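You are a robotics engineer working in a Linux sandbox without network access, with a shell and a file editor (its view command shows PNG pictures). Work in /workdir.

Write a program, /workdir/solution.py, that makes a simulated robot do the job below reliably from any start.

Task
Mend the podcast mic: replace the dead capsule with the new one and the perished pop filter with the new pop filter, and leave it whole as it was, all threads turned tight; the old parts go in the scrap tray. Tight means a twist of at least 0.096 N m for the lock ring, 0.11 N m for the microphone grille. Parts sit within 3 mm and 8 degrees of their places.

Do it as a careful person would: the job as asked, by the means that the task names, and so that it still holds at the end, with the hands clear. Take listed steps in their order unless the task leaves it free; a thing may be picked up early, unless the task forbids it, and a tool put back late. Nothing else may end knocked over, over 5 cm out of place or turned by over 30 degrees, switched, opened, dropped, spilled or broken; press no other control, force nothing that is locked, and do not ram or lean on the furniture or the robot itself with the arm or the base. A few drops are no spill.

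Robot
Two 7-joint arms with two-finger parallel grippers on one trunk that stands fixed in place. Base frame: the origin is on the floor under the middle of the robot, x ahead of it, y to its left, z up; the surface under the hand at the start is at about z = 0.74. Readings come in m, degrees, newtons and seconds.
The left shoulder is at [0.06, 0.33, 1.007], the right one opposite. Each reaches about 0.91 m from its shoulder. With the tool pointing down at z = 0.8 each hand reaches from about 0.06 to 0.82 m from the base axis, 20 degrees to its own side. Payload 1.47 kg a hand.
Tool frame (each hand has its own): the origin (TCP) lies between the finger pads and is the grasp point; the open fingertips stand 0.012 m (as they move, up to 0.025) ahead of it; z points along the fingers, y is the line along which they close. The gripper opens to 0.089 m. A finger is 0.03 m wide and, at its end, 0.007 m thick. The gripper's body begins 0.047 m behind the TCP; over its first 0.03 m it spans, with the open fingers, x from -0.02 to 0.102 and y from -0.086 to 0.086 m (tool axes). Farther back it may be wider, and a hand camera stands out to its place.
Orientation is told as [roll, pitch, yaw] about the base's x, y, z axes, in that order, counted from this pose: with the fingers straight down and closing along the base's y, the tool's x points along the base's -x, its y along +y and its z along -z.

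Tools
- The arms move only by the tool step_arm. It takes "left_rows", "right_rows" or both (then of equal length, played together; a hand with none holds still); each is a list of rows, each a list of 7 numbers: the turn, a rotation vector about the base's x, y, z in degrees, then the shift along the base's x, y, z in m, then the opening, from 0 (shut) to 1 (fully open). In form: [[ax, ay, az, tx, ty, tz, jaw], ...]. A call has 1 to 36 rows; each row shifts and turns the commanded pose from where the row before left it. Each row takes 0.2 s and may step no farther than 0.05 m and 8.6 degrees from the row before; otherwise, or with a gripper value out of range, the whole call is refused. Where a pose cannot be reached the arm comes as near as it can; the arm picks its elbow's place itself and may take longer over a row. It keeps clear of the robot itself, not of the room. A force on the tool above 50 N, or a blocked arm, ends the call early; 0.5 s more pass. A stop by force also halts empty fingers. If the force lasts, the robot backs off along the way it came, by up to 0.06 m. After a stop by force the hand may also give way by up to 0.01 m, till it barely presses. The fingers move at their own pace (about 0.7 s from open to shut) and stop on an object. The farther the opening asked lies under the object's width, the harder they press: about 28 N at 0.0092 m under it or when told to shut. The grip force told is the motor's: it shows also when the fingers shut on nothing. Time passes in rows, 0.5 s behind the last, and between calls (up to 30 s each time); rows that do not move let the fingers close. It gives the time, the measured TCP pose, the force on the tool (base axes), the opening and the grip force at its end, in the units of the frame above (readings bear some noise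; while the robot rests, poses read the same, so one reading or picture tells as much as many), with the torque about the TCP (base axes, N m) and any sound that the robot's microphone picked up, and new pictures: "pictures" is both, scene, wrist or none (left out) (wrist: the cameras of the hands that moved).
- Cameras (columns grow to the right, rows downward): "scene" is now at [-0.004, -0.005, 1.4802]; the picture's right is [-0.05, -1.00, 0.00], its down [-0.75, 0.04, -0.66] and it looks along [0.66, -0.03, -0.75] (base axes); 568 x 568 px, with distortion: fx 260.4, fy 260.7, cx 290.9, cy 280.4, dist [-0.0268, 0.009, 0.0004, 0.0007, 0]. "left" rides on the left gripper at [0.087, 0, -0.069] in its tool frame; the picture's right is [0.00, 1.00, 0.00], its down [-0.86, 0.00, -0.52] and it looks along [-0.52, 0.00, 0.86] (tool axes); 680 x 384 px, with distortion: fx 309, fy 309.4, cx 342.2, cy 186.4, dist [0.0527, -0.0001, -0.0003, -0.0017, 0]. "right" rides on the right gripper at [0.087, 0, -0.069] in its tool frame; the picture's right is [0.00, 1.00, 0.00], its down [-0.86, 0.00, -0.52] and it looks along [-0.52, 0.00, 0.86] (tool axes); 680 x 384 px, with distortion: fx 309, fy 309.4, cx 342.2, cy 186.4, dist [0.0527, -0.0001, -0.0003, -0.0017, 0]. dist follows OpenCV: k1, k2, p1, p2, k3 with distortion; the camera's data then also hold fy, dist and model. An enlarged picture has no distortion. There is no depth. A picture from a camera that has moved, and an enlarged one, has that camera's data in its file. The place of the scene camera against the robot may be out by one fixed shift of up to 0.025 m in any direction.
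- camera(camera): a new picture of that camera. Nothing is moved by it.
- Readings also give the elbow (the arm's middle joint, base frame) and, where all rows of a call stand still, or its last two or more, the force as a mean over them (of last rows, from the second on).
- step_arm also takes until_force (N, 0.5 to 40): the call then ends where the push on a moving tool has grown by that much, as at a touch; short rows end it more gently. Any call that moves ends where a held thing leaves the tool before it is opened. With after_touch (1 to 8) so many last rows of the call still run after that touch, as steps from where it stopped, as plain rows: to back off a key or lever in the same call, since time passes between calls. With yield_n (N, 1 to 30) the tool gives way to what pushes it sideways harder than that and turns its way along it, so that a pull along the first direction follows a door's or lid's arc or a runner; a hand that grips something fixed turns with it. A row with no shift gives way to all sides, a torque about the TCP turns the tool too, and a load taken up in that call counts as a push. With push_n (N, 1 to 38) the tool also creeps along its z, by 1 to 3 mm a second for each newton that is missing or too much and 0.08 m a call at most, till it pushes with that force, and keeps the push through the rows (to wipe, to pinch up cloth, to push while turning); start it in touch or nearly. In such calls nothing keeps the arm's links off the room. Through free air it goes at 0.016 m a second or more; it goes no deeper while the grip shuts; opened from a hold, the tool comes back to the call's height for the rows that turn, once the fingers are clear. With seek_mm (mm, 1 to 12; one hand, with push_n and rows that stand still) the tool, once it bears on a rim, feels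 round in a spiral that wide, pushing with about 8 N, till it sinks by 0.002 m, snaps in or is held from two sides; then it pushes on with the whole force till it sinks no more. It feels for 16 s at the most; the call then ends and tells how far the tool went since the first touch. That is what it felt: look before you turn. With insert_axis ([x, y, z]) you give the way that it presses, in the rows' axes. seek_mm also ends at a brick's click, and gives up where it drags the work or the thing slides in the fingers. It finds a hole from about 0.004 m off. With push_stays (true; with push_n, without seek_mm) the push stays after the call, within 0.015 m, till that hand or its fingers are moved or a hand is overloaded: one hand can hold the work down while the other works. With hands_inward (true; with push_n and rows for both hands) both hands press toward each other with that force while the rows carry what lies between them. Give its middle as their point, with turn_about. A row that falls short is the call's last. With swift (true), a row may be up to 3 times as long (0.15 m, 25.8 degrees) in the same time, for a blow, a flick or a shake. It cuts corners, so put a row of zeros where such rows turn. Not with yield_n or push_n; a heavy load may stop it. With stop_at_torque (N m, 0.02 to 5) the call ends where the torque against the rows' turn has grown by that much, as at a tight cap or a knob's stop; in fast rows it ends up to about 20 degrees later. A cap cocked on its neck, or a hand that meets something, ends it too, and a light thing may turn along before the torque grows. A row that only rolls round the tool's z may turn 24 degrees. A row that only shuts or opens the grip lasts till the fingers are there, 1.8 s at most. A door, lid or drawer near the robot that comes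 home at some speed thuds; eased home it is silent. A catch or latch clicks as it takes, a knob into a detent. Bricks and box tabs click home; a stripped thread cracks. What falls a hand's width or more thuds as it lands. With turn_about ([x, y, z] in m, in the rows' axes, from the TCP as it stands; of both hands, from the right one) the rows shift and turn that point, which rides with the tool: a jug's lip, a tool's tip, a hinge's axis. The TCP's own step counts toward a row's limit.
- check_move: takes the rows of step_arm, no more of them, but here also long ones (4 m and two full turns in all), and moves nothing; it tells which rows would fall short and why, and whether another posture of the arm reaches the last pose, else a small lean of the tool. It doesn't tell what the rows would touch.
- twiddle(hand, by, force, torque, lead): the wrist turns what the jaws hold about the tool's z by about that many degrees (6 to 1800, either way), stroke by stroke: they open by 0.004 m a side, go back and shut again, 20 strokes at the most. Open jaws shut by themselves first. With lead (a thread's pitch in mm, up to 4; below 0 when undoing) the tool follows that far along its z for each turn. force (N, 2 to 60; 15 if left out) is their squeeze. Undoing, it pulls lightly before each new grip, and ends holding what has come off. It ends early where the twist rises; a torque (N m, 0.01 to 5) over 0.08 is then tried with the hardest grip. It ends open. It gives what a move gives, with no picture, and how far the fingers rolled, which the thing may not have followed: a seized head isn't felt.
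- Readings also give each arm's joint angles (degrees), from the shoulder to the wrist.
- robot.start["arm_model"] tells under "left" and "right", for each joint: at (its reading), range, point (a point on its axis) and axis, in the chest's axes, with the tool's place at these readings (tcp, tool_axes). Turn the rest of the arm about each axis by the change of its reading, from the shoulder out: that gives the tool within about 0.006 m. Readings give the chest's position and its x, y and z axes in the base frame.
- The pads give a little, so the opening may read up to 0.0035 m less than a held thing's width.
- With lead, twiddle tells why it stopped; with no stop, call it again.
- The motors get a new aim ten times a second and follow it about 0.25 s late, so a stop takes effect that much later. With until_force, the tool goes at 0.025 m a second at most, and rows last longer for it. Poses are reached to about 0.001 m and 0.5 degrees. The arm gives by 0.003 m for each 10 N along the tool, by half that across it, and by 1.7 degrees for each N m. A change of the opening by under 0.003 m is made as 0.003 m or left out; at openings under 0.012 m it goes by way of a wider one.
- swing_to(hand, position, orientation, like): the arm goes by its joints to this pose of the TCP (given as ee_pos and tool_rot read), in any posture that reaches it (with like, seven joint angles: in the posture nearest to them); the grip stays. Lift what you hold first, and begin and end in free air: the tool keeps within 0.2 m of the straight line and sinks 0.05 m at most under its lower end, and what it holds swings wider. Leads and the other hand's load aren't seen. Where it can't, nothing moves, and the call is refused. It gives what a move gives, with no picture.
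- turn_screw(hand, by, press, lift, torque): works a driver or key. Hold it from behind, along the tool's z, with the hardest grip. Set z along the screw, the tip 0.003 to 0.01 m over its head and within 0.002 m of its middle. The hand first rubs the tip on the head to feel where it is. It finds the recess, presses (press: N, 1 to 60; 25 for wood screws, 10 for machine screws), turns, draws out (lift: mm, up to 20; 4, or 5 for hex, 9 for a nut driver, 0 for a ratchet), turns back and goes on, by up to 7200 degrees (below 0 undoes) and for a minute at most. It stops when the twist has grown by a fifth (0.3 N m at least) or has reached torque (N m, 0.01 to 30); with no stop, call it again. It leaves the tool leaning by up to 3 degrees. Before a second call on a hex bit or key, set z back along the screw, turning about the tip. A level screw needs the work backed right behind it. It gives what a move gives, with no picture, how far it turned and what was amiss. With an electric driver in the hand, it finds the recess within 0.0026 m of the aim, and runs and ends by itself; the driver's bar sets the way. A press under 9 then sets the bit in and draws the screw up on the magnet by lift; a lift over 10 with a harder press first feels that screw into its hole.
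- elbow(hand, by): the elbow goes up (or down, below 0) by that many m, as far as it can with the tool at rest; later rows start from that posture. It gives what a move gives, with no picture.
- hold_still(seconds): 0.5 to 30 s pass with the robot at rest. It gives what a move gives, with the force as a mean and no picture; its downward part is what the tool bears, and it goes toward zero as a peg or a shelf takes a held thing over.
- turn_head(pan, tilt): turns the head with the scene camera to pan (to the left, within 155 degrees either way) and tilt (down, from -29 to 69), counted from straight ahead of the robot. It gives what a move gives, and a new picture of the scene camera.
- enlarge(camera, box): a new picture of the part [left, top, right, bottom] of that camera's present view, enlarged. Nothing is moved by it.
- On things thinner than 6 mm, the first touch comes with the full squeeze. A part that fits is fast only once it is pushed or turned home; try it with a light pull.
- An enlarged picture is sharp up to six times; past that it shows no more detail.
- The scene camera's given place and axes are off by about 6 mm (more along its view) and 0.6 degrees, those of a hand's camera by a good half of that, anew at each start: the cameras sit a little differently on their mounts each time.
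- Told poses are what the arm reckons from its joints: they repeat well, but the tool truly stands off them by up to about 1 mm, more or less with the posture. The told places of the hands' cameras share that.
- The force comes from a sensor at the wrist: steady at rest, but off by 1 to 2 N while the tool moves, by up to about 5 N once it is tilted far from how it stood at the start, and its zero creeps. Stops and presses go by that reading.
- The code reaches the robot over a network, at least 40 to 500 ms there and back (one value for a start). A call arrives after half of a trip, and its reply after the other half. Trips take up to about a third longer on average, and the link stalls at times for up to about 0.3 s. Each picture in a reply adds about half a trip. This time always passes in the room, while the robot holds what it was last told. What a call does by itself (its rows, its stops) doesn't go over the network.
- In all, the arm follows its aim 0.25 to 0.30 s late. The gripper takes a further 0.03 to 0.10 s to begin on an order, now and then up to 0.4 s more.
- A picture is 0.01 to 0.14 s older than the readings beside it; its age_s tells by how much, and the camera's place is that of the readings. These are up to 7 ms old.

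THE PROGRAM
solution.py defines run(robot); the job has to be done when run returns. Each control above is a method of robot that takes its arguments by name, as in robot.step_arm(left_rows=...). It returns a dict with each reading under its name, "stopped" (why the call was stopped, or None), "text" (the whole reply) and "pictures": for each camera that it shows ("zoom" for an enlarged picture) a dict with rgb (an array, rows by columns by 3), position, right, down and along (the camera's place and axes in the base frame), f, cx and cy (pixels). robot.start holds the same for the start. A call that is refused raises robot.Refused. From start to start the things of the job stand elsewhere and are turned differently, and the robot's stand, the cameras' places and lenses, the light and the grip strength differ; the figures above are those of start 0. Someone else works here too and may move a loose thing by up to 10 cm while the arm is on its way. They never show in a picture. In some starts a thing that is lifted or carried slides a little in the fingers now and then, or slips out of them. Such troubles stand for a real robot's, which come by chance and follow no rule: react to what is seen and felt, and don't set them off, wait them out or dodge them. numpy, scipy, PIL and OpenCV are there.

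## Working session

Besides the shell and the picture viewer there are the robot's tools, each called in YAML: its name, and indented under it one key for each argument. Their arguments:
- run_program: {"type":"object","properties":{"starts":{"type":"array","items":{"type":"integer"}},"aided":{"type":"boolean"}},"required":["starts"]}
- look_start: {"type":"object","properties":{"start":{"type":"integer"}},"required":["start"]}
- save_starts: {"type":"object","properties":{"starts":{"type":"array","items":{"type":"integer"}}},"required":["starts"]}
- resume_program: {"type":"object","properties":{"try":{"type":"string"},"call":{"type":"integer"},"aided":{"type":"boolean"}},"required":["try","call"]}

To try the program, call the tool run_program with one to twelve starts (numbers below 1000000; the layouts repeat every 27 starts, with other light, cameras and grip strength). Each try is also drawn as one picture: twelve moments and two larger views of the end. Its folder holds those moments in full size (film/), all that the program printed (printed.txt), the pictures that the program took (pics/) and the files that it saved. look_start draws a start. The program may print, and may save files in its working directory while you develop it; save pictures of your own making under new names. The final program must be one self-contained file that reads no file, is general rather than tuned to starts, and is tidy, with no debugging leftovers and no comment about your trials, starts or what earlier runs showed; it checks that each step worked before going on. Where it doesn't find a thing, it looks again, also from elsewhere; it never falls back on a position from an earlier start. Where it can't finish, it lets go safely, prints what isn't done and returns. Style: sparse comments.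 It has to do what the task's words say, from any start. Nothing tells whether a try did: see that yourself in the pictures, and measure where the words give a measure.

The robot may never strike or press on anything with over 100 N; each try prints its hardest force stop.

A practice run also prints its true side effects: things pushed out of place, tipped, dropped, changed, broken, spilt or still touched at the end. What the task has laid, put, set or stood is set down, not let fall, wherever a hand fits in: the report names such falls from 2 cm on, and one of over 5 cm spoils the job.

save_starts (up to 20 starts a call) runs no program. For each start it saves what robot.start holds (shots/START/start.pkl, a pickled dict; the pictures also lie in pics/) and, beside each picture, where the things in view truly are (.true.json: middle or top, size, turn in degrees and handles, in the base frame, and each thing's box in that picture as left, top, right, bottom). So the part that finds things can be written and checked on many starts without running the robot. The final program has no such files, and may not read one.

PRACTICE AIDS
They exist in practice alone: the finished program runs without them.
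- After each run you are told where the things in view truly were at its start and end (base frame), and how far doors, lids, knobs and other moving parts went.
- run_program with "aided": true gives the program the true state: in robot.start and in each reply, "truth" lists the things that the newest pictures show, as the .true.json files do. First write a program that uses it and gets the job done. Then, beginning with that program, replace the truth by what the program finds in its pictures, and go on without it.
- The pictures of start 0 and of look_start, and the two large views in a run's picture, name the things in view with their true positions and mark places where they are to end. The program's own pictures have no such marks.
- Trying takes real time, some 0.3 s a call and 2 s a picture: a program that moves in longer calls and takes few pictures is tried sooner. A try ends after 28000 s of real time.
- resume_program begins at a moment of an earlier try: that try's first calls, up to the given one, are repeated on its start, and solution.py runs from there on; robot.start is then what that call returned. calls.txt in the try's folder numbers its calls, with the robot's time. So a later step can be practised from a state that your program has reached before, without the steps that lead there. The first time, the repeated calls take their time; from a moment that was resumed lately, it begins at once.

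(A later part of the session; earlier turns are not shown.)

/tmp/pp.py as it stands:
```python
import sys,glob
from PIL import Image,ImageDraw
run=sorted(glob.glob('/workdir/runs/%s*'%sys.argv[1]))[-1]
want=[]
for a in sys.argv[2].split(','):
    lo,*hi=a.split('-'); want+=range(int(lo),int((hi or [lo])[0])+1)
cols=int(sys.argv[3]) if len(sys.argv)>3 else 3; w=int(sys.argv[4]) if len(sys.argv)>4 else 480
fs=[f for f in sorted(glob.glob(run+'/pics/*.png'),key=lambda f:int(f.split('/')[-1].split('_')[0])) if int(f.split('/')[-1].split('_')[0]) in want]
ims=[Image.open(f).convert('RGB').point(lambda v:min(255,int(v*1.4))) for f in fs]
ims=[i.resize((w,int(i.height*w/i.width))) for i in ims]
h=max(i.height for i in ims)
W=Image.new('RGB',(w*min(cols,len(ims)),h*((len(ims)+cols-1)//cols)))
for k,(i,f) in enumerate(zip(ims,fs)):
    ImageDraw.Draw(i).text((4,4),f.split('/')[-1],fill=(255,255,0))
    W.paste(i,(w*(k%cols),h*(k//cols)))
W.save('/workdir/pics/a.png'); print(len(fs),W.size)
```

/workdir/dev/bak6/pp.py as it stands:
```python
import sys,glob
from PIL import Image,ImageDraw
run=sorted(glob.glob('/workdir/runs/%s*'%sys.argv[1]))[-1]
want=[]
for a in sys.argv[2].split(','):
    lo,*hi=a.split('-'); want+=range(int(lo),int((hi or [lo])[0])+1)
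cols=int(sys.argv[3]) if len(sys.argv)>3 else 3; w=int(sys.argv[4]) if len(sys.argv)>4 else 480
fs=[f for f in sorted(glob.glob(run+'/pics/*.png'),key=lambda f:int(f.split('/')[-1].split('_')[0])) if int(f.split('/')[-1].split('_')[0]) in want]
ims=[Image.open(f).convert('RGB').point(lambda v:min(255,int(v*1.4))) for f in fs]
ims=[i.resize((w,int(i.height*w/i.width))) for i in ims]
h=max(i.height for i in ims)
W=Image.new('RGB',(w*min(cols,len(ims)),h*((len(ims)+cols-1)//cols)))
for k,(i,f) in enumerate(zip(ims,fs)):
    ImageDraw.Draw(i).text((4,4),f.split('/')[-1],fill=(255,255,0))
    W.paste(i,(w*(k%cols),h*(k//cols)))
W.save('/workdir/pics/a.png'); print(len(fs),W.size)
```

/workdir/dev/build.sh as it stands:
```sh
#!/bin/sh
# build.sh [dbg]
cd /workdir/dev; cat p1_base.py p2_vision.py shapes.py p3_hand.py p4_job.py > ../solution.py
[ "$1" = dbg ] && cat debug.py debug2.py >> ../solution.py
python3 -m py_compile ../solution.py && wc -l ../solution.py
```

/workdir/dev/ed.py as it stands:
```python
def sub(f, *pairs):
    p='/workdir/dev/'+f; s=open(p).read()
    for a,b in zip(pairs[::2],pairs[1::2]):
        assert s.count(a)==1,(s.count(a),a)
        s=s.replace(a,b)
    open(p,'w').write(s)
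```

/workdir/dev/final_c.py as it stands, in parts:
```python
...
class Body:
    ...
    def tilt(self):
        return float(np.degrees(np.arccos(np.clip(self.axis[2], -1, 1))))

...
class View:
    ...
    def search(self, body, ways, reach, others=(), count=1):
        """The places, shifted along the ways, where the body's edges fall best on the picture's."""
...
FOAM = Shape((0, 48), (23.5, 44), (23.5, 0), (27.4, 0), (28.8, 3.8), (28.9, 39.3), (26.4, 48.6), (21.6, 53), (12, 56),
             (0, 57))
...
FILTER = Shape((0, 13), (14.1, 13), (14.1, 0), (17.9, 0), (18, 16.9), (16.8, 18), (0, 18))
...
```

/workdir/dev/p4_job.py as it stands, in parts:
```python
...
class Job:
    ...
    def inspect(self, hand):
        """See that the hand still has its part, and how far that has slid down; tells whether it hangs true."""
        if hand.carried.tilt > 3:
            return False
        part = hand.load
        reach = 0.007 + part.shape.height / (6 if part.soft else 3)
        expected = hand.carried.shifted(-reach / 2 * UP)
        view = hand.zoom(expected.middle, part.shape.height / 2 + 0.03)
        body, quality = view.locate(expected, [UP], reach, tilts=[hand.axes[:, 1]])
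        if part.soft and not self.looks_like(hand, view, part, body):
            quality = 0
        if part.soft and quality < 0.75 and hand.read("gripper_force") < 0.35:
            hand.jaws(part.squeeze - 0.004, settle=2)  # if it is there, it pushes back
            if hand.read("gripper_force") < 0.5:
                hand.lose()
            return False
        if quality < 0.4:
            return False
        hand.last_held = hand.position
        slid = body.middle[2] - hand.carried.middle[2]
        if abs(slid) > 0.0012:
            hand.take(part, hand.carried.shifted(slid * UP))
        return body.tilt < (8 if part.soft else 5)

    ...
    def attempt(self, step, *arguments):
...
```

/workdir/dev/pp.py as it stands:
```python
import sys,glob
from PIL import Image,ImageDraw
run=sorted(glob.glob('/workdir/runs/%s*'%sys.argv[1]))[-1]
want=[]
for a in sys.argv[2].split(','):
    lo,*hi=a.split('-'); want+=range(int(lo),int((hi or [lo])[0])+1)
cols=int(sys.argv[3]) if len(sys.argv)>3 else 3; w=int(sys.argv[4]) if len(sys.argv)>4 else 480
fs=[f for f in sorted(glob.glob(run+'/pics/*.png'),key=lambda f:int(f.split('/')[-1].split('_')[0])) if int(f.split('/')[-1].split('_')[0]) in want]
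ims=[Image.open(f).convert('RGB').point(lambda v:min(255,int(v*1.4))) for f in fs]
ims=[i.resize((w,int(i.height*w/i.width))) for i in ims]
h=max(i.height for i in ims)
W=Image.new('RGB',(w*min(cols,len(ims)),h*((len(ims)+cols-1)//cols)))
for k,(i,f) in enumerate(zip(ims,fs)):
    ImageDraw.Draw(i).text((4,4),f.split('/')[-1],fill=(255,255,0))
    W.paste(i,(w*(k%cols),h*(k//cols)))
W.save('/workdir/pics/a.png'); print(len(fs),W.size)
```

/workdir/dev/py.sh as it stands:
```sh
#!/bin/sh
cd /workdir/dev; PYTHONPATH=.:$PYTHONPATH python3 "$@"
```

```bash
cd /workdir/runs/077_start39; grep -n "^# " log.txt | grep -E "STEP|!!|INSPECT" | cut -c1-210
```

```text
4:# ==== STEP get_ready t 0.0 call 3
38:# ==== STEP take_off foam windshield t 46.2 call 31
49:# INSPECT foam windshield True held [0.0, 0.0, 32.0] err[-0.1, -0.8, -0.6] tilt1 q0.74 d[1.9, 0.7, 4.3] t4.0 | col[0.33, -1.0, -0.51, 0.03] n77 True
53:# INSPECT foam windshield True held [-0.0, -0.0, 33.5] err[-0.0, 0.0, -1.0] tilt1 q0.77 d[2.7, 0.8, 6.9] t5.6 | col[0.34, -0.99, -0.53, 0.03] n78 True
60:# ==== STEP take_off grille t 73.4 call 48
86:# INSPECT grille True held [0.0, 0.0, 45.7] err[-0.6, -0.7, 1.8] tilt0 q0.78 d[-0.1, -0.0, 16.0] t0.1
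90:# INSPECT grille True held [0.0, 0.0, 45.7] err[-1.4, -0.7, 2.4] tilt0 q0.78 d[-0.2, -0.0, 14.5] t0.3
97:# ==== STEP take_off perished pop filter t 135.7 call 80
109:# INSPECT perished pop filter True held [-0.1, 0.1, 30.6] err[-0.1, -0.3, -0.7] tilt0 q0.85 d[-0.1, -0.0, 3.4] t0.2 | col[0.32, -0.24, -1.0, 0.03] n34 True
113:# INSPECT perished pop filter True held [-0.1, 0.1, 30.6] err[0.2, -0.5, -0.1] tilt0 q0.86 d[-0.1, -0.0, 5.0] t0.4 | col[0.33, -0.28, -1.16, 0.04] n34 True
120:# ==== STEP take_off resonator cap t 162.5 call 98
130:# INSPECT resonator cap True held [0.0, 0.0, 26.2] err[-0.2, -0.1, 0.3] tilt0 q0.94 d[0.1, 0.0, 5.0] t0.7
134:# INSPECT resonator cap True held [0.0, 0.0, 26.2] err[0.1, 0.1, 0.3] tilt0 q0.90 d[0.1, 0.0, 5.0] t0.9
141:# ==== STEP take_off lock ring t 184.5 call 114
167:# INSPECT lock ring True held [-0.0, 0.0, 26.5] err[-0.2, -0.2, 0.6] tilt0 q0.92 d[0.1, 0.0, 6.9] t0.4
171:# INSPECT lock ring True held [-0.0, 0.0, 26.5] err[-0.4, -0.5, 0.4] tilt0 q0.92 d[0.1, 0.0, 6.9] t0.1
178:# ==== STEP take_off damping ring t 245.9 call 146
188:# INSPECT damping ring True held [-0.0, -0.0, 26.5] err[0.0, -0.5, -0.3] tilt0 q0.95 d[0.1, 0.0, 5.6] t0.8
192:# INSPECT damping ring True held [-0.0, -0.0, 26.5] err[-0.7, -0.4, -0.4] tilt0 q0.92 d[0.1, 0.0, 5.7] t0.8
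199:# ==== STEP take_off dead capsule t 269.6 call 162
209:# INSPECT dead capsule True held [-0.1, 0.1, 44.0] err[0.5, -0.2, 0.5] tilt0 q0.78 d[-0.1, -0.0, 9.4] t0.3
213:# INSPECT dead capsule True held [-0.1, 0.1, 44.0] err[0.8, 0.1, -0.0] tilt0 q0.83 d[-0.0, -0.0, 9.5] t0.3
220:# ==== STEP put_on new capsule t 295.2 call 178
233:# INSPECT new capsule True held [0.4, -0.0, 43.7] err[0.1, -0.7, 0.1] tilt0 q0.88 d[-0.1, 0.0, 9.8] t0.2
239:# INSPECT new capsule True held [0.4, -0.0, 43.7] err[-0.0, -0.6, -0.4] tilt0 q0.79 d[0.2, 0.1, 10.1] t0.5
246:# ==== STEP put_on damping ring t 331.0 call 197
258:# INSPECT damping ring True held [-0.3, 0.0, 26.6] err[0.2, -0.9, 0.2] tilt0 q0.96 d[0.1, 0.0, 4.7] t0.6
264:# INSPECT damping ring True held [-0.3, 0.0, 26.6] err[0.0, -1.1, 0.5] tilt0 q0.94 d[0.1, 0.0, 4.7] t0.5
271:# ==== STEP put_on lock ring t 360.1 call 215
283:# INSPECT lock ring True held [-0.2, -0.0, 26.7] err[0.5, -0.7, 0.2] tilt0 q0.91 d[0.1, 0.0, 7.2] t0.3
289:# INSPECT lock ring True held [-0.2, -0.0, 26.7] err[0.2, -0.9, -0.1] tilt0 q0.89 d[0.1, 0.0, 7.2] t0.7
322:# ==== STEP put_on resonator cap t 434.2 call 258
335:# INSPECT resonator cap True held [-0.1, -0.0, 26.8] err[0.1, -0.4, -0.2] tilt0 q0.90 d[0.1, 0.0, 5.0] t1.3
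341:# INSPECT resonator cap True held [-0.1, -0.0, 26.8] err[0.6, -1.2, -0.5] tilt0 q0.94 d[0.1, 0.0, 5.0] t1.1
348:# ==== STEP put_on new pop filter t 463.3 call 277
362:# INSPECT new pop filter True held [0.1, -0.0, 29.5] err[0.1, -0.3, -0.1] tilt0 q0.95 d[-0.0, 0.0, 5.2] t0.2 | col[-0.34, 0.44, -0.87, 0.03] n32 True
368:# INSPECT new pop filter True held [0.1, -0.0, 29.5] err[-0.6, -0.3, -0.5] tilt0 q0.92 d[-0.0, -0.0, 5.2] t0.0 | col[-0.37, 0.47, -0.77, 0.03] n33 True
375:# ==== STEP put_on grille t 496.0 call 297
386:# INSPECT grille True held [0.7, -0.0, 46.6] err[-0.2, -1.1, 0.3] tilt0 q0.69 d[-0.8, -0.1, 15.0] t1.3
392:# INSPECT grille True held [0.7, -0.0, 46.6] err[-0.5, -1.3, -0.1] tilt0 q0.83 d[-0.5, -0.2, 15.4] t1.0
425:# ==== STEP put_on foam windshield t 569.3 call 339
447:# INSPECT foam windshield True held [0.8, -0.0, 29.8] err[0.1, -0.8, -1.5] tilt0 q0.88 d[3.4, -0.5, 6.7] t6.8 | col[0.32, -1.01, -0.61, 0.03] n72 True
453:# INSPECT foam windshield False held [0.8, -0.0, 31.7] err[-0.7, -0.5, -2.7] tilt0 q0.74 d[4.1, 1.6, 6.6] t8.9 | col[0.34, -1.04, -0.6, 0.03] n77 True
455:# INSPECT foam windshield False held [0.8, -0.0, 31.7] err[-0.7, -0.5, -1.7] tilt0 q0.72 d[3.9, 1.6, 8.8] t8.6 | col[0.34, -1.03, -0.58, 0.03] n77 True
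460:# INSPECT foam windshield True held [0.8, -0.0, 31.7] err[-0.3, -0.3, -1.6] tilt0 q0.81 d[2.4, 1.0, 9.2] t5.6 | col[0.33, -1.04, -0.49, 0.03] n77 True
479:# INSPECT foam windshield True held [0.3, -0.0, 28.3] err[0.4, -0.5, 0.6] tilt0 q0.78 d[1.4, 0.6, 7.5] t3.1 | col[0.32, -1.02, -0.47, 0.03] n71 True
485:# INSPECT foam windshield True held [0.3, -0.0, 32.3] err[-0.0, -1.3, -2.5] tilt0 q0.83 d[3.2, 1.2, 4.5] t6.9 | col[0.33, -1.05, -0.57, 0.03] n79 True
493:# ==== STEP scrap dead capsule t 653.2 call 390
506:# INSPECT dead capsule True held [-0.2, -0.0, 44.1] err[-0.6, 1.1, -0.3] tilt0 q0.82 d[-0.1, -0.0, 10.0] t0.4
511:# INSPECT dead capsule True held [-0.2, -0.0, 44.1] err[0.4, 1.1, -0.5] tilt0 q0.77 d[-0.0, -0.0, 10.2] t0.3
518:# ==== STEP scrap perished pop filter t 683.6 call 409
531:# INSPECT perished pop filter True held [-0.0, 0.0, 29.1] err[0.3, 0.8, 0.1] tilt0 q0.94 d[-0.1, -0.0, 5.0] t0.5 | col[0.33, -0.26, -1.18, 0.03] n33 True
536:# INSPECT perished pop filter True held [-0.0, 0.0, 29.1] err[-0.2, 0.8, 0.5] tilt1 q0.93 d[0.0, -0.1, 5.0] t1.0 | col[0.33, -0.3, -1.07, 0.02] n33 True
```

```bash
cd /workdir/dev; grep -h "INSPECT foam" ../runs/0[67]*/log.txt | python3 -c "
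import sys,re
rows=[]
for l in sys.stdin:
    m=re.search(r'tilt(\d+) q([\d.]+) d\[.*?\] t([\d.]+)',l)
    if m: rows.append((int(m[1]),float(m[3]),float(m[2])))
print(len(rows)); 
import collections
d=collections.defaultdict(list)
for a,b,c in rows: d[a].append(b)
for k in sorted(d): print(k,len(d[k]),sorted(d[k])[::max(1,len(d[k])//12)],max(d[k]))
"; cat exp.sh; cat res.py
```

```text
76
0 53 [0.1, 1.4, 2.0, 2.5, 3.1, 3.3, 3.4, 3.6, 4.3, 4.6, 4.9, 5.7, 6.9, 8.9] 8.9
1 22 [1.2, 2.0, 2.1, 2.4, 2.4, 2.5, 2.6, 2.6, 2.7, 3.3, 3.6, 3.7, 3.7, 4.0, 4.1, 4.8, 4.9, 5.6, 6.0, 6.5, 8.3, 8.5] 8.5
4 1 [1.6] 1.6
#!/bin/sh
# exp.sh RUN CALL <<EOF defining exp(j) : resume state + experiment instead of the steps
cd /workdir/dev; ./build.sh dbg; ./py.sh res.py $1 $2
cat >> ../solution.py <<'E2'
def shots(j, part, tag):
    """pictures of a part from several sides and heights"""
    hand = max(j.hands, key=lambda h: h.spare_reach(part.body.middle)); m = part.body.middle
    for z, turn, reach in ((1.0, 0, .015), (0.83, 20, .012), (0.83, 110, .012), (0.83, 220, .012)):
        j.travel(hand, hand.within_reach(at(m, z)), hand.yaw_at(m, turn))
        if z > .99: hand.look(); SPY.data[-1]['tag'] = 'wide ' + tag + ' ' + part.name
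        hand.zoom(m, max(part.shape.radius, part.shape.height / 2) + reach + 0.008)
        SPY.data[-1].update(tag='shot ' + tag + ' ' + part.name, body=_b2(part.body))
    SPY.note('SHOT', tag, part.name, _truth(part) and [_truth(part)[k] for k in ('centre', 'tilt', 'yaw')])
def _xsteps(j):
    _rsteps(j); exp(j); return []
Job.steps = _xsteps
E2
cat >> ../solution.py; python3 -m py_compile ../solution.py
"""res.py RUN CALL : append a resume harness (state saved at that call) to solution.py"""
import sys,glob,pickle,zlib,base64
S=pickle.load(open(sorted(glob.glob('/workdir/runs/%s*/states.pkl'%sys.argv[1]))[-1],'rb'))
if len(sys.argv)<3: print({k:v[:2] for k,v in S.items()}); sys.exit()
s=S[int(sys.argv[2])]
open('/workdir/solution.py','a').write('''
import zlib as _z, base64 as _64
_STEP, _ARGS, _S = _pickle.loads(_z.decompress(_64.b64decode(%r)))
_steps = Job.steps
def _rsteps(j):
    P = {p.name: p for p in j.parts}; B = lambda p, b: b and Body(p.shape, np.array(b[0]), np.array(b[1]))
    j.mic = np.array(_S['mic']); j.tray = _S['tray'] and Tray(np.array(_S['tray'][1]), np.array(_S['tray'][2]), _S['tray'][0]); j.worker = j.left if _S['worker'] == 'left' else j.right
    j.free = np.unpackbits(np.frombuffer(_S['free'], np.uint8))[:j.free.size].reshape(j.free.shape) > 0
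    j.stack = [P[n] for n in _S['stack']]
    for n, (b, near) in _S['parts'].items(): P[n].body = B(P[n], b); P[n].near = None if near is None else np.array(near)
    for h, d in zip(j.hands, _S['hands']):
        h.correction = np.array(d['correction']); h.mat = np.array(d['mat']); h.resting = d['resting']; h.opening = d['opening']
        h.load = d['load'] and P[d['load']]; h.held = B(h.load, d['held']); h.last_held = h.position; h.held_gap = h.gap
    steps = _steps(j); i = [(s[1].__name__, [p.name for p in s[2:]]) for s in steps].index((_STEP, _ARGS))
    return steps[i:i + %d]
Job.steps = _rsteps
'''%(base64.b64encode(zlib.compress(pickle.dumps(s))).decode(), int(sys.argv[3]) if len(sys.argv)>3 else 99))
print(s[:2])
```

```bash
cd /workdir/dev; cat > /tmp/e.py <<'EOF'
from ed import sub
sub('p4_job.py','''        return body.tilt < (8 if part.soft else 5)''','''        return body.tilt < {FOAM: 12, FILTER: 8}.get(part.shape, 5)  # a squeezed part looks aslant''')
EOF
./py.sh /tmp/e.py; ./py.sh res.py 077_start39; ./exp.sh 077_start39 113 <<'EOF'
def exp(j):
    j.stack.remove(j.lock); j.lock.near = j.mic.copy(); j.lock.upset = True
    j.attempt(j.take_off, j.lock)
    j.attempt(j.take_off, j.damper)
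EOF
```

```text
{2: ('get_ready', []), 30: ('take_off', ['foam windshield']), 47: ('take_off', ['grille']), 79: ('take_off', ['perished pop filter']), 97: ('take_off', ['resonator cap']), 113: ('take_off', ['lock ring']), 145: ('take_off', ['damping ring']), 161: ('take_off', ['dead capsule']), 177: ('put_on', ['new capsule']), 196: ('put_on', ['damping ring']), 214: ('put_on', ['lock ring']), 257: ('put_on', ['resonator cap']), 276: ('put_on', ['new pop filter']), 296: ('put_on', ['grille']), 338: ('put_on', ['foam windshield']), 389: ('scrap', ['dead capsule']), 408: ('scrap', ['perished pop filter'])}
1703 ../solution.py
('take_off', ['lock ring'])
```

resume_program:
  try: "076_start39"
  call: 139
  aided: true

```text
start 39: the program ran to its end; ended at 313 s after 50 calls; force stops 0; side effects: none; picture: runs/078_start39/film.png
truly, at the start (base frame, m): podcast mic middle [0.48, -0.022, 0.795], turned -39.0 degrees; new capsule middle [0.582, -0.273, 0.765], turned -163.0 degrees; new pop filter middle [0.612, -0.206, 0.755], turned -3.0 degrees; foam windshield middle [0.48, -0.022, 0.875], turned -39.0 degrees; microphone grille middle [0.48, -0.022, 0.86], turned -39.0 degrees; scrap top [0.557, 0.282, 0.744], turned -71.0 degrees; scrap tray middle [0.557, 0.282, 0.752], turned -71.0 degrees; spares board middle [0.577, -0.301, 0.745], turned -85.0 degrees
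truly, at the end (base frame, m): podcast mic middle [0.479, -0.022, 0.795], turned -38.0 degrees; new capsule middle [0.582, -0.273, 0.765], turned -163.0 degrees; damping ring middle [0.423, -0.152, 0.744], turned -58.0 degrees; resonator cap middle [0.476, 0.163, 0.745], turned -55.0 degrees; new pop filter middle [0.612, -0.206, 0.755], turned -3.0 degrees; foam windshield middle [0.549, 0.105, 0.768], turned -43.0 degrees; lock ring middle [0.423, 0.107, 0.75], turned 101.0 degrees; microphone grille middle [0.615, 0.022, 0.773], turned 83.0 degrees; dead capsule middle [0.48, -0.023, 0.855], turned -40.0 degrees; perished pop filter middle [0.612, -0.071, 0.749], turned -41.0 degrees; scrap top [0.557, 0.282, 0.744], turned -71.0 degrees; scrap tray middle [0.557, 0.282, 0.752], turned -71.0 degrees; spares board middle [0.577, -0.301, 0.745], turned -85.0 degrees; red tour t-shirt middle [0.55, 0.701, 0.781], its own corners (two of the hem, then the upper outer ends) [[0.414, 0.745, 0.742], [0.55, 0.719, 0.741], [0.464, 0.624, 0.743], [0.48, 0.779, 0.741]], the middle of its top edge [0.689, 0.692, 0.749], 13% lying open
The mic is mended.
t 313 calls 51 cpu 3
```

```bash
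cd /workdir/dev; ./build.sh && awk 'length>120' ../solution.py; cp ../solution.py final_d.py; grep -c "Spy\|SPY\|pickle" ../solution.py; grep -n "gap\|STOP" ../runs/078_start39/log.txt | sed -n 1,14p | cut -c1-260
```

```text
1585 ../solution.py
0
1:0 239.0 start R -> p[0.4803,-0.0223,0.9252] r[0.1,0.1,21.2] F[-0.3,0.2,-0.5] M[-0.03,-0.04,0.0] gap0.0396 g0.0 j[20,12,17,109,-4,59,-162] @__init__
5:3 240.8 step_arm R n3 turn[-0.1,-0.1,-0.0] shift[0.3,-0.2,-0.2] jaw0.0510 -> p[0.4815,-0.0222,0.9252] r[0.1,0.1,21.2] F[-0.2,0.2,-0.6] M[-0.02,-0.02,0.0] gap0.0508 g0.1 j[20,13,17,109,-4,59,-162] @move<go<fly<travel<go_over_mic<g
8:5 244.3 step_arm R n12 turn[-0.0,-0.1,-0.0] shift[-0.6,-0.7,-54.6] jaw0.0510 until_force=6 -> p[0.4806,-0.0233,0.8697] r[-0.1,-0.3,21.1] F[-0.3,0.7,-0.5] M[-0.08,-0.05,0.0] gap0.0508 g0.0 j[21,16,17,114,-6,50,-161] @move<lower<is_on_mic<trace<take_off<attemp
9:6 246.1 step_arm R n1 turn[0.0,0.0,0.0] shift[0.0,0.0,0.0] jaw0.0280 -> p[0.4808,-0.0236,0.8707] r[-0.1,-0.3,21.1] F[0.0,0.4,-0.6] M[-0.04,-0.01,0.0] gap0.0336 g17.7 j[20,16,17,114,-6,50,-161] @jaws<is_on_mic<trace<take_off<attempt<_attempt
10:7 247.3 step_arm R n1 turn[0.0,0.0,0.0] shift[0.0,0.0,0.0] jaw0.0510 -> p[0.4808,-0.0236,0.8706] r[-0.1,-0.3,21.1] F[0.1,0.4,-0.6] M[-0.05,0.0,0.0] gap0.0508 g0.0 j[20,16,17,114,-6,50,-161] @jaws<is_on_mic<trace<take_off<attempt<_attempt
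11:8 248.8 step_arm R n3 turn[0.0,0.0,0.0] shift[0.0,0.0,40.2] jaw0.0510 -> p[0.4805,-0.0233,0.9106] r[-0.1,-0.3,21.1] F[0.0,0.2,-0.6] M[-0.03,-0.01,-0.01] gap0.0508 g0.1 j[20,13,17,111,-5,56,-162] @move<go<is_on_mic<trace<take_off<attempt
12:9 250.1 step_arm R n3 turn[-0.0,0.1,-0.0] shift[0.0,0.1,14.3] jaw0.0510 -> p[0.4807,-0.0235,0.9248] r[-0.1,-0.3,21.1] F[0.1,0.3,-0.5] M[-0.02,0.0,-0.01] gap0.0508 g0.1 j[20,12,18,110,-4,58,-162] @move<go<fly<travel<go_over_mic<g
15:11 253.6 step_arm R n12 turn[-0.0,0.1,0.0] shift[0.1,0.0,-54.4] jaw0.0510 until_force=6 -> p[0.4806,-0.0231,0.8704] r[-0.1,-0.3,21.1] F[-0.1,0.4,-0.5] M[-0.04,-0.02,0.0] gap0.0508 g0.1 j[20,16,17,114,-6,50,-160] @move<lower<pull_off<take_off<attempt<_attemp
16:12 254.7 step_arm R n1 turn[0.0,0.0,0.0] shift[0.0,0.0,0.0] jaw0.0450 -> p[0.4806,-0.023,0.8705] r[-0.1,-0.3,21.1] F[-0.1,0.2,-0.4] M[-0.02,-0.03,0.01] gap0.0449 g0.0 j[20,16,17,114,-6,50,-160] @jaws<regrip<unscrew<pull_off<take_off<attempt
17:13 258.0 step_arm R n13 turn[0.0,0.0,-305.0] shift[0.0,0.0,0.0] jaw0.0450 -> p[0.4809,-0.0232,0.8707] r[-0.2,-0.2,75.6] F[-0.1,0.4,-0.3] M[-0.03,-0.03,0.0] gap0.0449 g0.0 j[55,17,-20,114,7,50,135] @move<go<regrip<unscrew<pull_off<take_off
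18:14 259.1 step_arm R n1 turn[0.0,0.0,0.0] shift[0.0,0.0,0.0] jaw0.0280 -> p[0.4802,-0.0231,0.8703] r[-0.2,-0.2,76.3] F[-0.1,0.3,-0.6] M[-0.03,-0.02,-0.01] gap0.0343 g18.0 j[54,17,-20,114,7,50,135] @jaws<close_on<regrip<unscrew<pull_off<take_off
19:15 260.2 step_arm R n2 turn[-0.0,0.0,20.0] shift[-0.1,0.0,0.1] jaw0.0280 -> p[0.4806,-0.0232,0.8699] r[-0.2,-0.2,95.7] F[0.8,1.6,-0.6] M[-0.01,-0.09,-0.22] gap0.0348 g19.1 j[52,16,-17,114,6,50,116] @move<twist<unscrew<pull_off<take_off<attempt
20:16 261.6 step_arm R n3 turn[0.0,0.0,0.0] shift[0.0,0.0,6.0] jaw0.0280 until_force=5 -> p[0.4806,-0.0232,0.8699] r[-0.1,-0.2,95.8] F[0.5,1.0,-0.6] M[-0.05,-0.01,0.01] gap0.0348 g19.5 j[52,16,-17,114,6,50,116] STOP stopped in row 3 (right hand): the force on 
21:17 262.7 step_arm R n1 turn[0.0,0.0,0.0] shift[0.0,0.0,0.0] jaw0.0450 -> p[0.4806,-0.0232,0.87] r[-0.1,-0.2,95.8] F[0.0,0.5,-0.5] M[-0.06,0.0,0.0] gap0.0449 g0.1 j[52,16,-17,114,6,50,116] @jaws<regrip<unscrew<pull_off<take_off<attempt
```

```bash
grep -n "gap\|STOP\|^#" /workdir/runs/078_start39/log.txt | sed -n 16,44p | cut -c1-230
```

```text
20:16 261.6 step_arm R n3 turn[0.0,0.0,0.0] shift[0.0,0.0,6.0] jaw0.0280 until_force=5 -> p[0.4806,-0.0232,0.8699] r[-0.1,-0.2,95.8] F[0.5,1.0,-0.6] M[-0.05,-0.01,0.01] gap0.0348 g19.5 j[52,16,-17,114,6,50,116] STOP stopped in row
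21:17 262.7 step_arm R n1 turn[0.0,0.0,0.0] shift[0.0,0.0,0.0] jaw0.0450 -> p[0.4806,-0.0232,0.87] r[-0.1,-0.2,95.8] F[0.0,0.5,-0.5] M[-0.06,0.0,0.0] gap0.0449 g0.1 j[52,16,-17,114,6,50,116] @jaws<regrip<unscrew<pull_off<take_off<
22:18 263.8 step_arm R n2 turn[-0.2,0.1,-19.7] shift[0.0,0.0,0.0] jaw0.0450 -> p[0.4801,-0.0228,0.87] r[-0.1,0.3,76.3] F[0.0,0.3,-0.7] M[-0.04,0.0,0.0] gap0.0449 g0.1 j[54,17,-19,113,7,51,135] @move<go<regrip<unscrew<pull_off<take
23:19 264.9 step_arm R n1 turn[0.0,0.0,0.0] shift[0.0,0.0,0.0] jaw0.0280 -> p[0.4803,-0.023,0.87] r[-0.1,0.3,76.4] F[0.0,0.4,-0.6] M[-0.04,-0.01,0.01] gap0.0343 g17.3 j[54,17,-19,113,7,51,135] @jaws<close_on<regrip<unscrew<pull_of
24:20 268.4 step_arm R n14 turn[0.2,0.0,305.0] shift[0.3,-0.3,1.1] jaw0.0280 -> p[0.48,-0.0222,0.8702] r[0.2,-0.2,21.7] F[-0.4,3.3,-0.6] M[-0.01,-0.03,-0.06] gap0.034 g17.1 j[18,17,20,114,-7,51,-160] @move<twist<unscrew<pull_off<t
25:21 269.7 step_arm R n3 turn[0.0,0.0,0.0] shift[0.0,0.0,6.0] jaw0.0280 until_force=5 -> p[0.4811,-0.024,0.8765] r[0.1,-0.1,21.4] F[0.0,0.9,-1.1] M[-0.07,0.04,0.0] gap0.034 g17.8 j[17,16,20,113,-7,52,-161] @move<unscrew<pull_off<
26:22 271.6 step_arm R n6 turn[0.0,0.0,0.0] shift[0.0,0.0,25.1] jaw0.0280 until_force=8 -> p[0.481,-0.0235,0.902] r[0.1,-0.2,21.4] F[0.0,0.5,-1.0] M[-0.08,-0.01,-0.01] gap0.034 g17.0 j[17,14,20,112,-6,55,-161] @move<pull_off<take_
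27:23 272.8 step_arm R n2 turn[0.0,0.0,0.0] shift[0.0,0.0,15.1] jaw0.0280 -> p[0.4808,-0.0239,0.9176] r[0.1,-0.2,21.4] F[-0.1,0.5,-0.9] M[-0.06,-0.02,0.0] gap0.034 g17.4 j[17,13,21,110,-5,58,-162] @move<go<pull_off<take_off<attemp
29:# INSPECT lock ring True held [0.0, -0.0, 23.3] err[0.8, -0.9, -0.1] tilt0 q0.75 d[0.1, 0.0, 10.2] t0.5
30:25 275.5 step_arm R n7 turn[-0.1,0.1,4.0] shift[-57.6,128.5,-6.7] jaw0.0280 -> p[0.4231,0.1051,0.9104] r[0.0,0.3,25.4] F[0.1,0.5,-0.8] M[-0.05,0.0,-0.01] gap0.0336 g16.8 j[29,23,25,98,-11,61,-148] @move<go<fly<travel<set_down<p
33:# INSPECT lock ring True held [0.0, -0.0, 23.3] err[0.0, 0.0, -0.3] tilt0 q0.75 d[0.1, 0.0, 7.6] t0.3
34:28 277.9 step_arm R n4 turn[0.0,-0.1,-0.0] shift[-0.1,0.0,-73.6] jaw0.0280 -> p[0.423,0.1045,0.8362] r[0.0,0.1,25.3] F[0.0,0.4,-0.8] M[-0.04,0.0,0.0] gap0.0336 g16.2 j[31,29,22,103,-13,51,-146] @move<go<set_down<park<g<take_off
35:29 282.1 step_arm R n17 turn[0.0,-0.0,-0.0] shift[0.0,0.0,-79.8] jaw0.0280 until_force=3 -> p[0.423,0.1058,0.7657] r[0.0,0.1,25.3] F[0.3,0.5,-0.1] M[-0.06,0.02,0.0] gap0.0336 g16.8 j[32,36,20,104,-17,43,-144] STOP stopped in ro
36:30 283.2 step_arm R n1 turn[0.0,0.0,0.0] shift[0.0,0.0,0.0] jaw0.0470 -> p[0.4233,0.1045,0.7655] r[0.0,0.1,25.3] F[0.1,0.6,-0.5] M[-0.07,0.01,0.01] gap0.0473 g0.1 j[32,36,20,104,-17,43,-144] @jaws<set_down<park<g<take_off<attem
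37:31 284.7 step_arm R n4 turn[0.0,-0.1,0.0] shift[0.0,0.0,50.0] jaw0.0470 -> p[0.423,0.1048,0.8154] r[0.1,-0.2,25.4] F[0.1,0.4,-0.4] M[-0.03,0.01,0.0] gap0.0473 g0.0 j[30,31,22,104,-15,48,-145] @move<go<set_down<park<g<take_off
39:# SIGHT lock ring True upright 0 [0.4236, 0.1053, 0.7506] err[0.6, -1.7, 0.6] tilt0 q0.83 d[0.6, -0.4, 0.0] t0.0
40:# ==== STEP take_off damping ring t 284.7 call 33
41:33 286.7 step_arm R n4 turn[-0.1,0.1,0.0] shift[0.0,0.0,95.2] jaw0.0436 -> p[0.4237,0.1045,0.9106] r[0.1,0.0,25.4] F[0.1,0.4,-0.7] M[-0.04,0.01,0.0] gap0.0432 g0.0 j[28,23,26,99,-11,61,-148] @move<go<fly<travel<go_over_mic<g
42:34 288.8 step_arm R n7 turn[-0.0,-0.0,-4.2] shift[57.3,-128.0,14.4] jaw0.0436 -> p[0.4804,-0.0235,0.9257] r[-0.3,-0.1,21.4] F[0.0,0.5,-0.6] M[-0.05,0.0,0.0] gap0.0432 g0.0 j[15,13,22,109,-6,59,-161] @move<go<fly<travel<go_over_
44:# MIC [0.4798, -0.0233] true [0.479, -0.022, 0.795] yaw -38.0 q0.88 d[-0.8, -0.1, 0.0] t0.0
45:36 292.1 step_arm R n11 turn[0.1,0.1,0.0] shift[-0.8,0.0,-46.1] jaw0.0436 until_force=6 -> p[0.4799,-0.0233,0.8786] r[0.1,-0.1,21.4] F[0.0,0.6,-0.3] M[-0.06,-0.01,0.0] gap0.0432 g0.1 j[16,16,22,113,-8,52,-160] @move<lower<pull_
46:37 293.4 step_arm R n1 turn[0.0,0.0,0.0] shift[0.0,0.0,0.0] jaw0.0220 -> p[0.4798,-0.0234,0.8786] r[0.1,-0.1,21.4] F[0.0,0.5,-0.3] M[-0.05,0.0,0.01] gap0.0276 g18.0 j[16,16,22,113,-8,52,-160] @jaws<close_on<pull_off<take_off<at
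47:38 295.1 step_arm R n5 turn[0.0,0.0,0.0] shift[0.0,0.0,23.1] jaw0.0220 until_force=8 -> p[0.48,-0.0232,0.902] r[0.1,-0.1,21.4] F[0.1,0.4,-0.6] M[-0.05,0.0,0.0] gap0.0276 g18.1 j[15,14,23,112,-6,55,-161] @move<pull_off<take_off<
48:39 296.2 step_arm R n2 turn[0.0,0.0,0.0] shift[0.0,0.0,15.0] jaw0.0220 -> p[0.4796,-0.0232,0.9179] r[0.1,-0.1,21.4] F[0.2,0.5,-0.6] M[-0.05,0.03,0.0] gap0.0276 g17.9 j[15,13,23,110,-6,58,-161] @move<go<pull_off<take_off<attempt
50:# INSPECT damping ring True held [0.0, -0.0, 26.5] err[-0.4, -1.2, -0.1] tilt0 q0.80 d[0.0, 0.0, 5.7] t0.5
51:41 299.1 step_arm R n7 turn[-0.0,0.0,-20.1] shift[-56.7,-129.7,-5.2] jaw0.0220 -> p[0.4231,-0.1532,0.912] r[0.0,0.1,1.3] F[0.1,0.7,-0.3] M[-0.08,0.0,0.0] gap0.0276 g17.5 j[8,-9,17,136,3,53,-158] @move<go<fly<travel<set_down<par
54:# INSPECT damping ring True held [0.0, -0.0, 26.5] err[0.0, -1.2, -1.0] tilt0 q0.77 d[0.0, 0.0, 5.8] t0.2
55:44 301.5 step_arm R n4 turn[0.0,-0.0,-0.0] shift[0.0,0.1,-73.6] jaw0.0220 -> p[0.423,-0.1528,0.8382] r[0.0,0.1,1.4] F[-0.2,0.6,-0.5] M[-0.08,-0.02,0.0] gap0.0276 g18.1 j[8,0,18,141,0,40,-156] @move<go<set_down<park<g<take_off
56:45 305.7 step_arm R n17 turn[0.0,-0.0,0.0] shift[0.0,0.0,-79.9] jaw0.0220 until_force=3 -> p[0.4235,-0.1522,0.7658] r[-0.1,0.1,1.4] F[-0.2,0.5,0.0] M[-0.05,-0.02,0.0] gap0.0276 g17.3 j[9,11,16,143,-7,27,-150] STOP stopped in ro
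```

run_program:
  starts: [101,117,133]

```text
start 101: the program ran to its end; ended at 713 s after 405 calls; force stops 0; side effects: none; picture: runs/079_start101/film.png
truly, at the start (base frame, m): podcast mic middle [0.537, 0.05, 0.795], turned -75.0 degrees; new capsule middle [0.66, -0.14, 0.765], turned -12.0 degrees; new pop filter middle [0.576, -0.214, 0.755], turned -79.0 degrees; foam windshield middle [0.537, 0.05, 0.875], turned -75.0 degrees; microphone grille middle [0.537, 0.05, 0.86], turned -75.0 degrees; scrap top [0.69, 0.321, 0.744], turned -77.0 degrees; scrap tray middle [0.69, 0.321, 0.752], turned -77.0 degrees
truly, at the end (base frame, m): podcast mic middle [0.537, 0.05, 0.795], turned -75.0 degrees; foam windshield middle [0.537, 0.051, 0.875], turned -77.0 degrees; microphone grille middle [0.537, 0.05, 0.86], turned 65.0 degrees; dead capsule middle [0.697, 0.299, 0.763], turned -55.0 degrees; perished pop filter middle [0.687, 0.345, 0.753], turned 11.0 degrees; scrap top [0.69, 0.321, 0.744], turned -77.0 degrees; spares board middle [0.643, -0.241, 0.745], turned -79.0 degrees; scrap tray middle [0.69, 0.321, 0.752], turned -77.0 degrees
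The mic is mended.

start 117: the program ran to its end; ended at 832 s after 491 calls; force stops 0; side effects: none; picture: runs/079_start117/film.png
truly, at the start (base frame, m): podcast mic middle [0.574, -0.108, 0.795], turned -65.0 degrees; new capsule middle [0.698, -0.253, 0.765], turned -45.0 degrees; new pop filter middle [0.656, -0.349, 0.755], turned -149.0 degrees; foam windshield middle [0.574, -0.108, 0.875], turned -65.0 degrees; microphone grille middle [0.574, -0.108, 0.86], turned -65.0 degrees; scrap top [0.655, 0.189, 0.744], turned -74.0 degrees
truly, at the end (base frame, m): podcast mic middle [0.574, -0.108, 0.795], turned -65.0 degrees; foam windshield middle [0.575, -0.108, 0.875], turned -69.0 degrees; microphone grille middle [0.574, -0.108, 0.86], turned 66.0 degrees; dead capsule middle [0.663, 0.167, 0.763], turned -49.0 degrees; perished pop filter middle [0.651, 0.213, 0.753], turned 12.0 degrees; scrap top [0.656, 0.189, 0.744], turned -74.0 degrees; spares board middle [0.648, -0.383, 0.745], turned -83.0 degrees; red tour t-shirt middle [0.65, 0.601, 0.781], its own corners (two of the hem, then the upper outer ends) [[0.514, 0.645, 0.742], [0.65, 0.619, 0.741], [0.564, 0.524, 0.743], [0.58, 0.679, 0.741]], the middle of its top edge [0.789, 0.592, 0.749], 13% lying open; scrap tray middle [0.656, 0.189, 0.752], turned -74.0 degrees
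Trouble: the lock ring is not tight
The mic is mended.

start 133: the program ran to its end; ended at 867 s after 455 calls; force stops 0; side effects: none; picture: runs/079_start133/film.png
truly, at the start (base frame, m): podcast mic middle [0.634, 0.008, 0.795], turned -47.0 degrees; new capsule middle [0.677, -0.174, 0.765], turned 5.0 degrees; new pop filter middle [0.618, -0.23, 0.755], turned -67.0 degrees; foam windshield middle [0.634, 0.008, 0.875], turned -47.0 degrees; microphone grille middle [0.634, 0.008, 0.86], turned -47.0 degrees; scrap top [0.562, 0.261, 0.744], turned -69.0 degrees; scrap tray middle [0.562, 0.261, 0.752], turned -69.0 degrees; spares board middle [0.609, -0.287, 0.745], turned -100.0 degrees
truly, at the end (base frame, m): podcast mic middle [0.634, 0.009, 0.795], turned -46.0 degrees; new pop filter middle [0.633, 0.009, 0.874], turned -41.0 degrees; foam windshield middle [0.634, 0.009, 0.875], turned -45.0 degrees; lock ring middle [0.634, 0.009, 0.855], turned 147.0 degrees; microphone grille middle [0.634, 0.009, 0.86], turned 148.0 degrees; dead capsule middle [0.555, 0.286, 0.763], turned 67.0 degrees; perished pop filter middle [0.569, 0.24, 0.753], turned 62.0 degrees; scrap top [0.562, 0.261, 0.744], turned -69.0 degrees; scrap tray middle [0.562, 0.261, 0.752], turned -69.0 degrees; spares board middle [0.609, -0.287, 0.745], turned -100.0 degrees
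Trouble: the grille does not go onto the mic
The mic is mended.
```

```bash
cd /workdir; cat runs/079_start117/calls.txt | sed -n 255,345p | awk '{printf "%s:%s:%s ", $1,$2,substr($4,1,4)}'; echo; ls runs/079_start117/pics | grep png | tr '\n' ' ' | cut -c1-2500
```

```text
255:416.9:step 256:417.9:step 257:418.9:step 258:419.9:step 259:420.9:step 260:422.0:step 261:423.0:step 262:424.0:step 263:425.0:step 264:426.1:step 265:427.5:step 266:430.8:step 267:432.0:step 268:432.0:enla 269:435.2:step 270:436.2:step 271:439.4:step 272:440.5:step 273:443.9:step 274:445.1:step 275:448.5:step 276:449.6:step 277:453.0:step 278:454.0:step 279:457.2:step 280:459.1:step 281:462.3:step 282:463.3:step 283:466.5:step 284:468.1:step 285:471.6:step 286:472.8:step 287:474.4:step 288:475.4:step 289:475.5:enla 290:477.8:step 291:477.9:came 292:478.1:enla 293:479.8:step 294:483.8:step 295:484.9:step 296:486.3:step 297:486.4:enla 298:489.1:step 299:490.3:step 300:490.3:enla 301:496.0:step 302:496.1:enla 303:497.9:step 304:499.8:step 305:499.9:enla 306:501.7:step 307:503.8:step 308:503.9:enla 309:504.1:enla 310:505.3:step 311:510.7:step 312:517.1:step 313:518.7:step 314:527.2:step 315:528.8:step 316:536.3:step 317:537.3:step 318:538.3:step 319:539.2:step 320:541.0:step 321:544.4:step 322:545.4:step 323:548.8:step 324:549.8:step 325:554.0:step 326:555.0:step 327:558.5:step 328:559.6:step 329:562.8:step 330:563.8:step 331:567.0:step 332:568.6:step 333:569.9:step 334:576.5:step 335:577.7:step 336:578.8:step 337:582.1:step 338:583.7:step 339:586.6:step 340:587.9:step 341:588.9:step 342:589.9:step 343:590.9:step 344:592.0:step 345:593.0:step 
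000_left.png 000_right.png 000_scene.png 001_left.png 002_right.png 004_left.png 006_left.png 009_right.png 011_right.png 012_right.png 013_zoom.png 014_right.png 016_zoom.png 019_zoom.png 021_zoom.png 023_zoom.png 030_zoom.png 032_zoom.png 035_zoom.png 039_zoom.png 045_zoom.png 048_right.png 049_zoom.png 055_zoom.png 059_zoom.png 086_zoom.png 089_right.png 090_zoom.png 096_zoom.png 099_zoom.png 118_zoom.png 120_right.png 121_zoom.png 127_zoom.png 130_zoom.png 136_zoom.png 138_right.png 139_zoom.png 145_zoom.png 148_zoom.png 173_zoom.png 175_right.png 176_zoom.png 181_zoom.png 185_zoom.png 190_zoom.png 192_right.png 193_zoom.png 199_zoom.png 202_zoom.png 208_zoom.png 210_right.png 211_zoom.png 216_zoom.png 221_zoom.png 223_zoom.png 226_zoom.png 229_zoom.png 230_zoom.png 236_zoom.png 240_zoom.png 243_zoom.png 246_zoom.png 249_zoom.png 250_zoom.png 258_zoom.png 262_zoom.png 264_zoom.png 267_zoom.png 270_zoom.png 271_zoom.png 307_zoom.png 330_zoom.png 332_right.png 333_zoom.png 339_zoom.png 342_zoom.png 344_zoom.png 347_zoom.png 350_zoom.png 351_zoom.png 393_zoom.png 398_zoom.png 400_zoom.png 403_zoom.png 406_zoom.png 407_zoom.png 412_zoom.png 416_zoom.png 418_zoom.png 422_zoom.png 425_zoom.png 426_zoom.png 437_zoom.png 440_zoom.png 442_zoom.png 446_zoom.png 449_zoom.png 450_zoom.png 480_zoom.png 486_zoom.png 488_zoom.png 491_zoom.png 494_zoom.png 495_zoom.png 500_zoom.png 504_zoom.png 507_zoom.png 510_zoom.png 513_left.png 514_zoom.png 519_zoom.png 524_zoom.png 526_zoom.png 531_zoom.png 534_left.png 535_zoom.png 541_zoom.png 
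```

View /workdir/runs/079_start133/film.png

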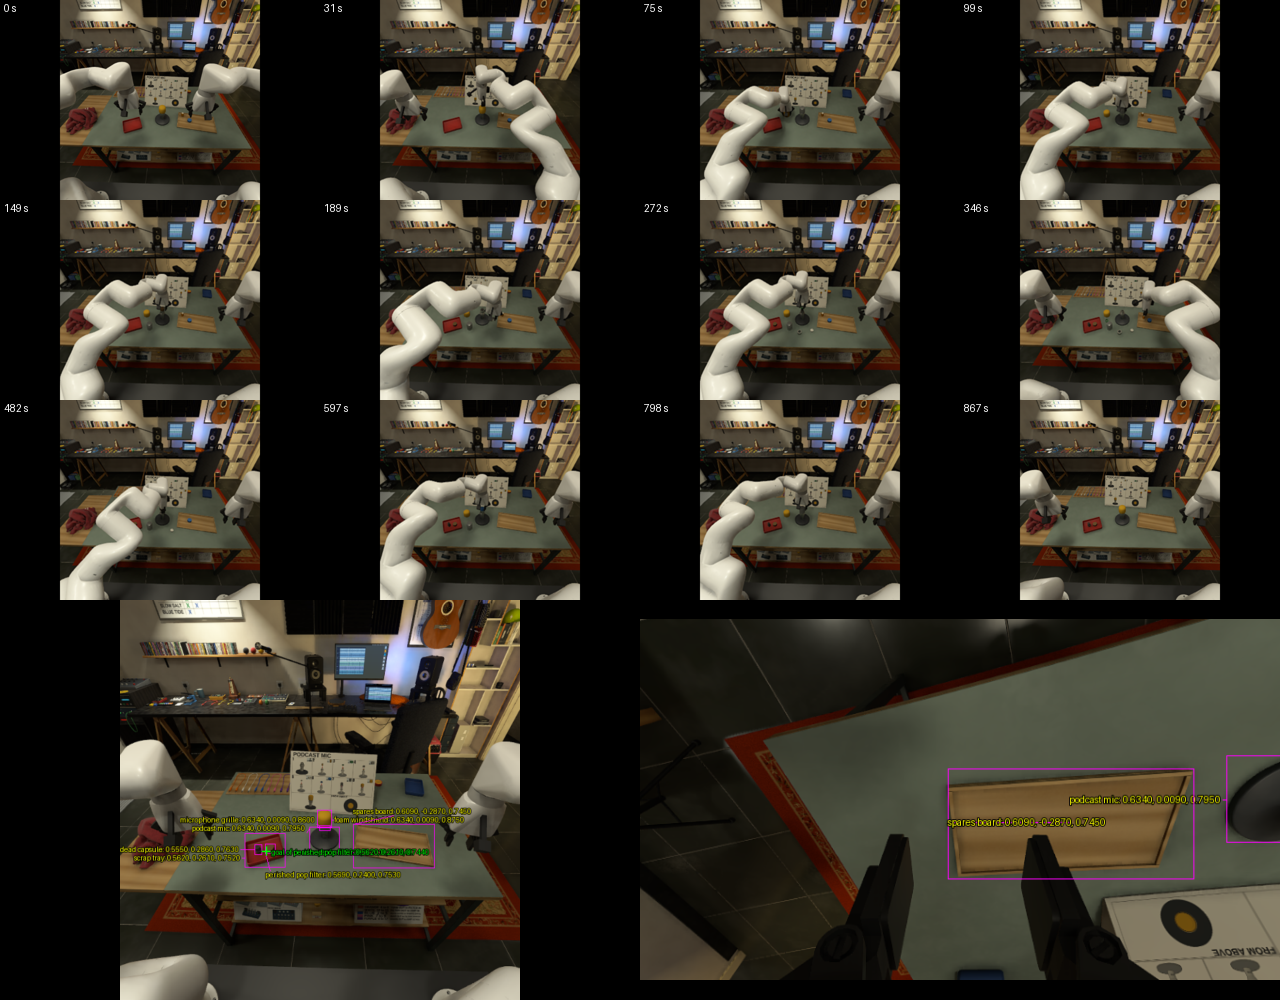

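```bash
cd /workdir; sed -n 222,268p runs/079_start117/calls.txt | awk '{printf "%s:%s:%s ", $1,$2,substr($4,1,4)}'; echo; cd dev; ./py.sh pp.py 079_start117 271,307,351,393 2 640; grep -h "SCREW" ../runs/0[5-7]*/log.txt | awk '{print $3,$NF}' | sort | uniq -c | sort -k2,2 -k3,3n | awk '{printf "%s:%s(x%s) ",$2,$3,$1}' | cut -c1-1500
```

```text
222:352.5:enla 223:354.6:step 224:356.0:step 225:357.9:step 226:357.9:enla 227:361.1:step 228:361.1:enla 229:362.9:step 230:364.8:step 231:364.8:enla 232:366.7:step 233:368.5:step 234:368.6:enla 235:368.8:enla 236:370.0:step 237:376.4:step 238:382.6:step 239:383.6:step 240:384.6:step 241:385.4:step 242:387.5:step 243:391.7:step 244:394.0:step 245:397.2:step 246:398.8:step 247:402.2:step 248:403.2:step 249:406.5:step 250:408.1:step 251:412.6:step 252:413.8:step 253:414.8:step 254:415.8:step 255:416.9:step 256:417.9:step 257:418.9:step 258:419.9:step 259:420.9:step 260:422.0:step 261:423.0:step 262:424.0:step 263:425.0:step 264:426.1:step 265:427.5:step 266:430.8:step 267:432.0:step 268:432.0:enla 
4 (1280, 724)
grille:None(x2) grille:1069.9956(x1) grille:1070.6833(x1) grille:1070.8914(x1) grille:1071.4837(x1) grille:1072.1956(x1) grille:1072.9546(x1) grille:1073.3975(x1) grille:1073.5556(x1) grille:1075.4411(x1) grille:1075.7574(x1) grille:1080.2247(x1) grille:1080.7535(x1) lock:None(x3) lock:1071.5578(x1) lock:1072.1862(x1) lock:1073.0732(x1) lock:1079.4785(x1) lock:1097.2654(x1) lock:1104.0442(x1) lock:1293.9834(x1) lock:1296.7712(x1) lock:1297.1992(x1) lock:1297.6331(x1) lock:1303.6184(x1) lock:1309.9735(x1) 
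```

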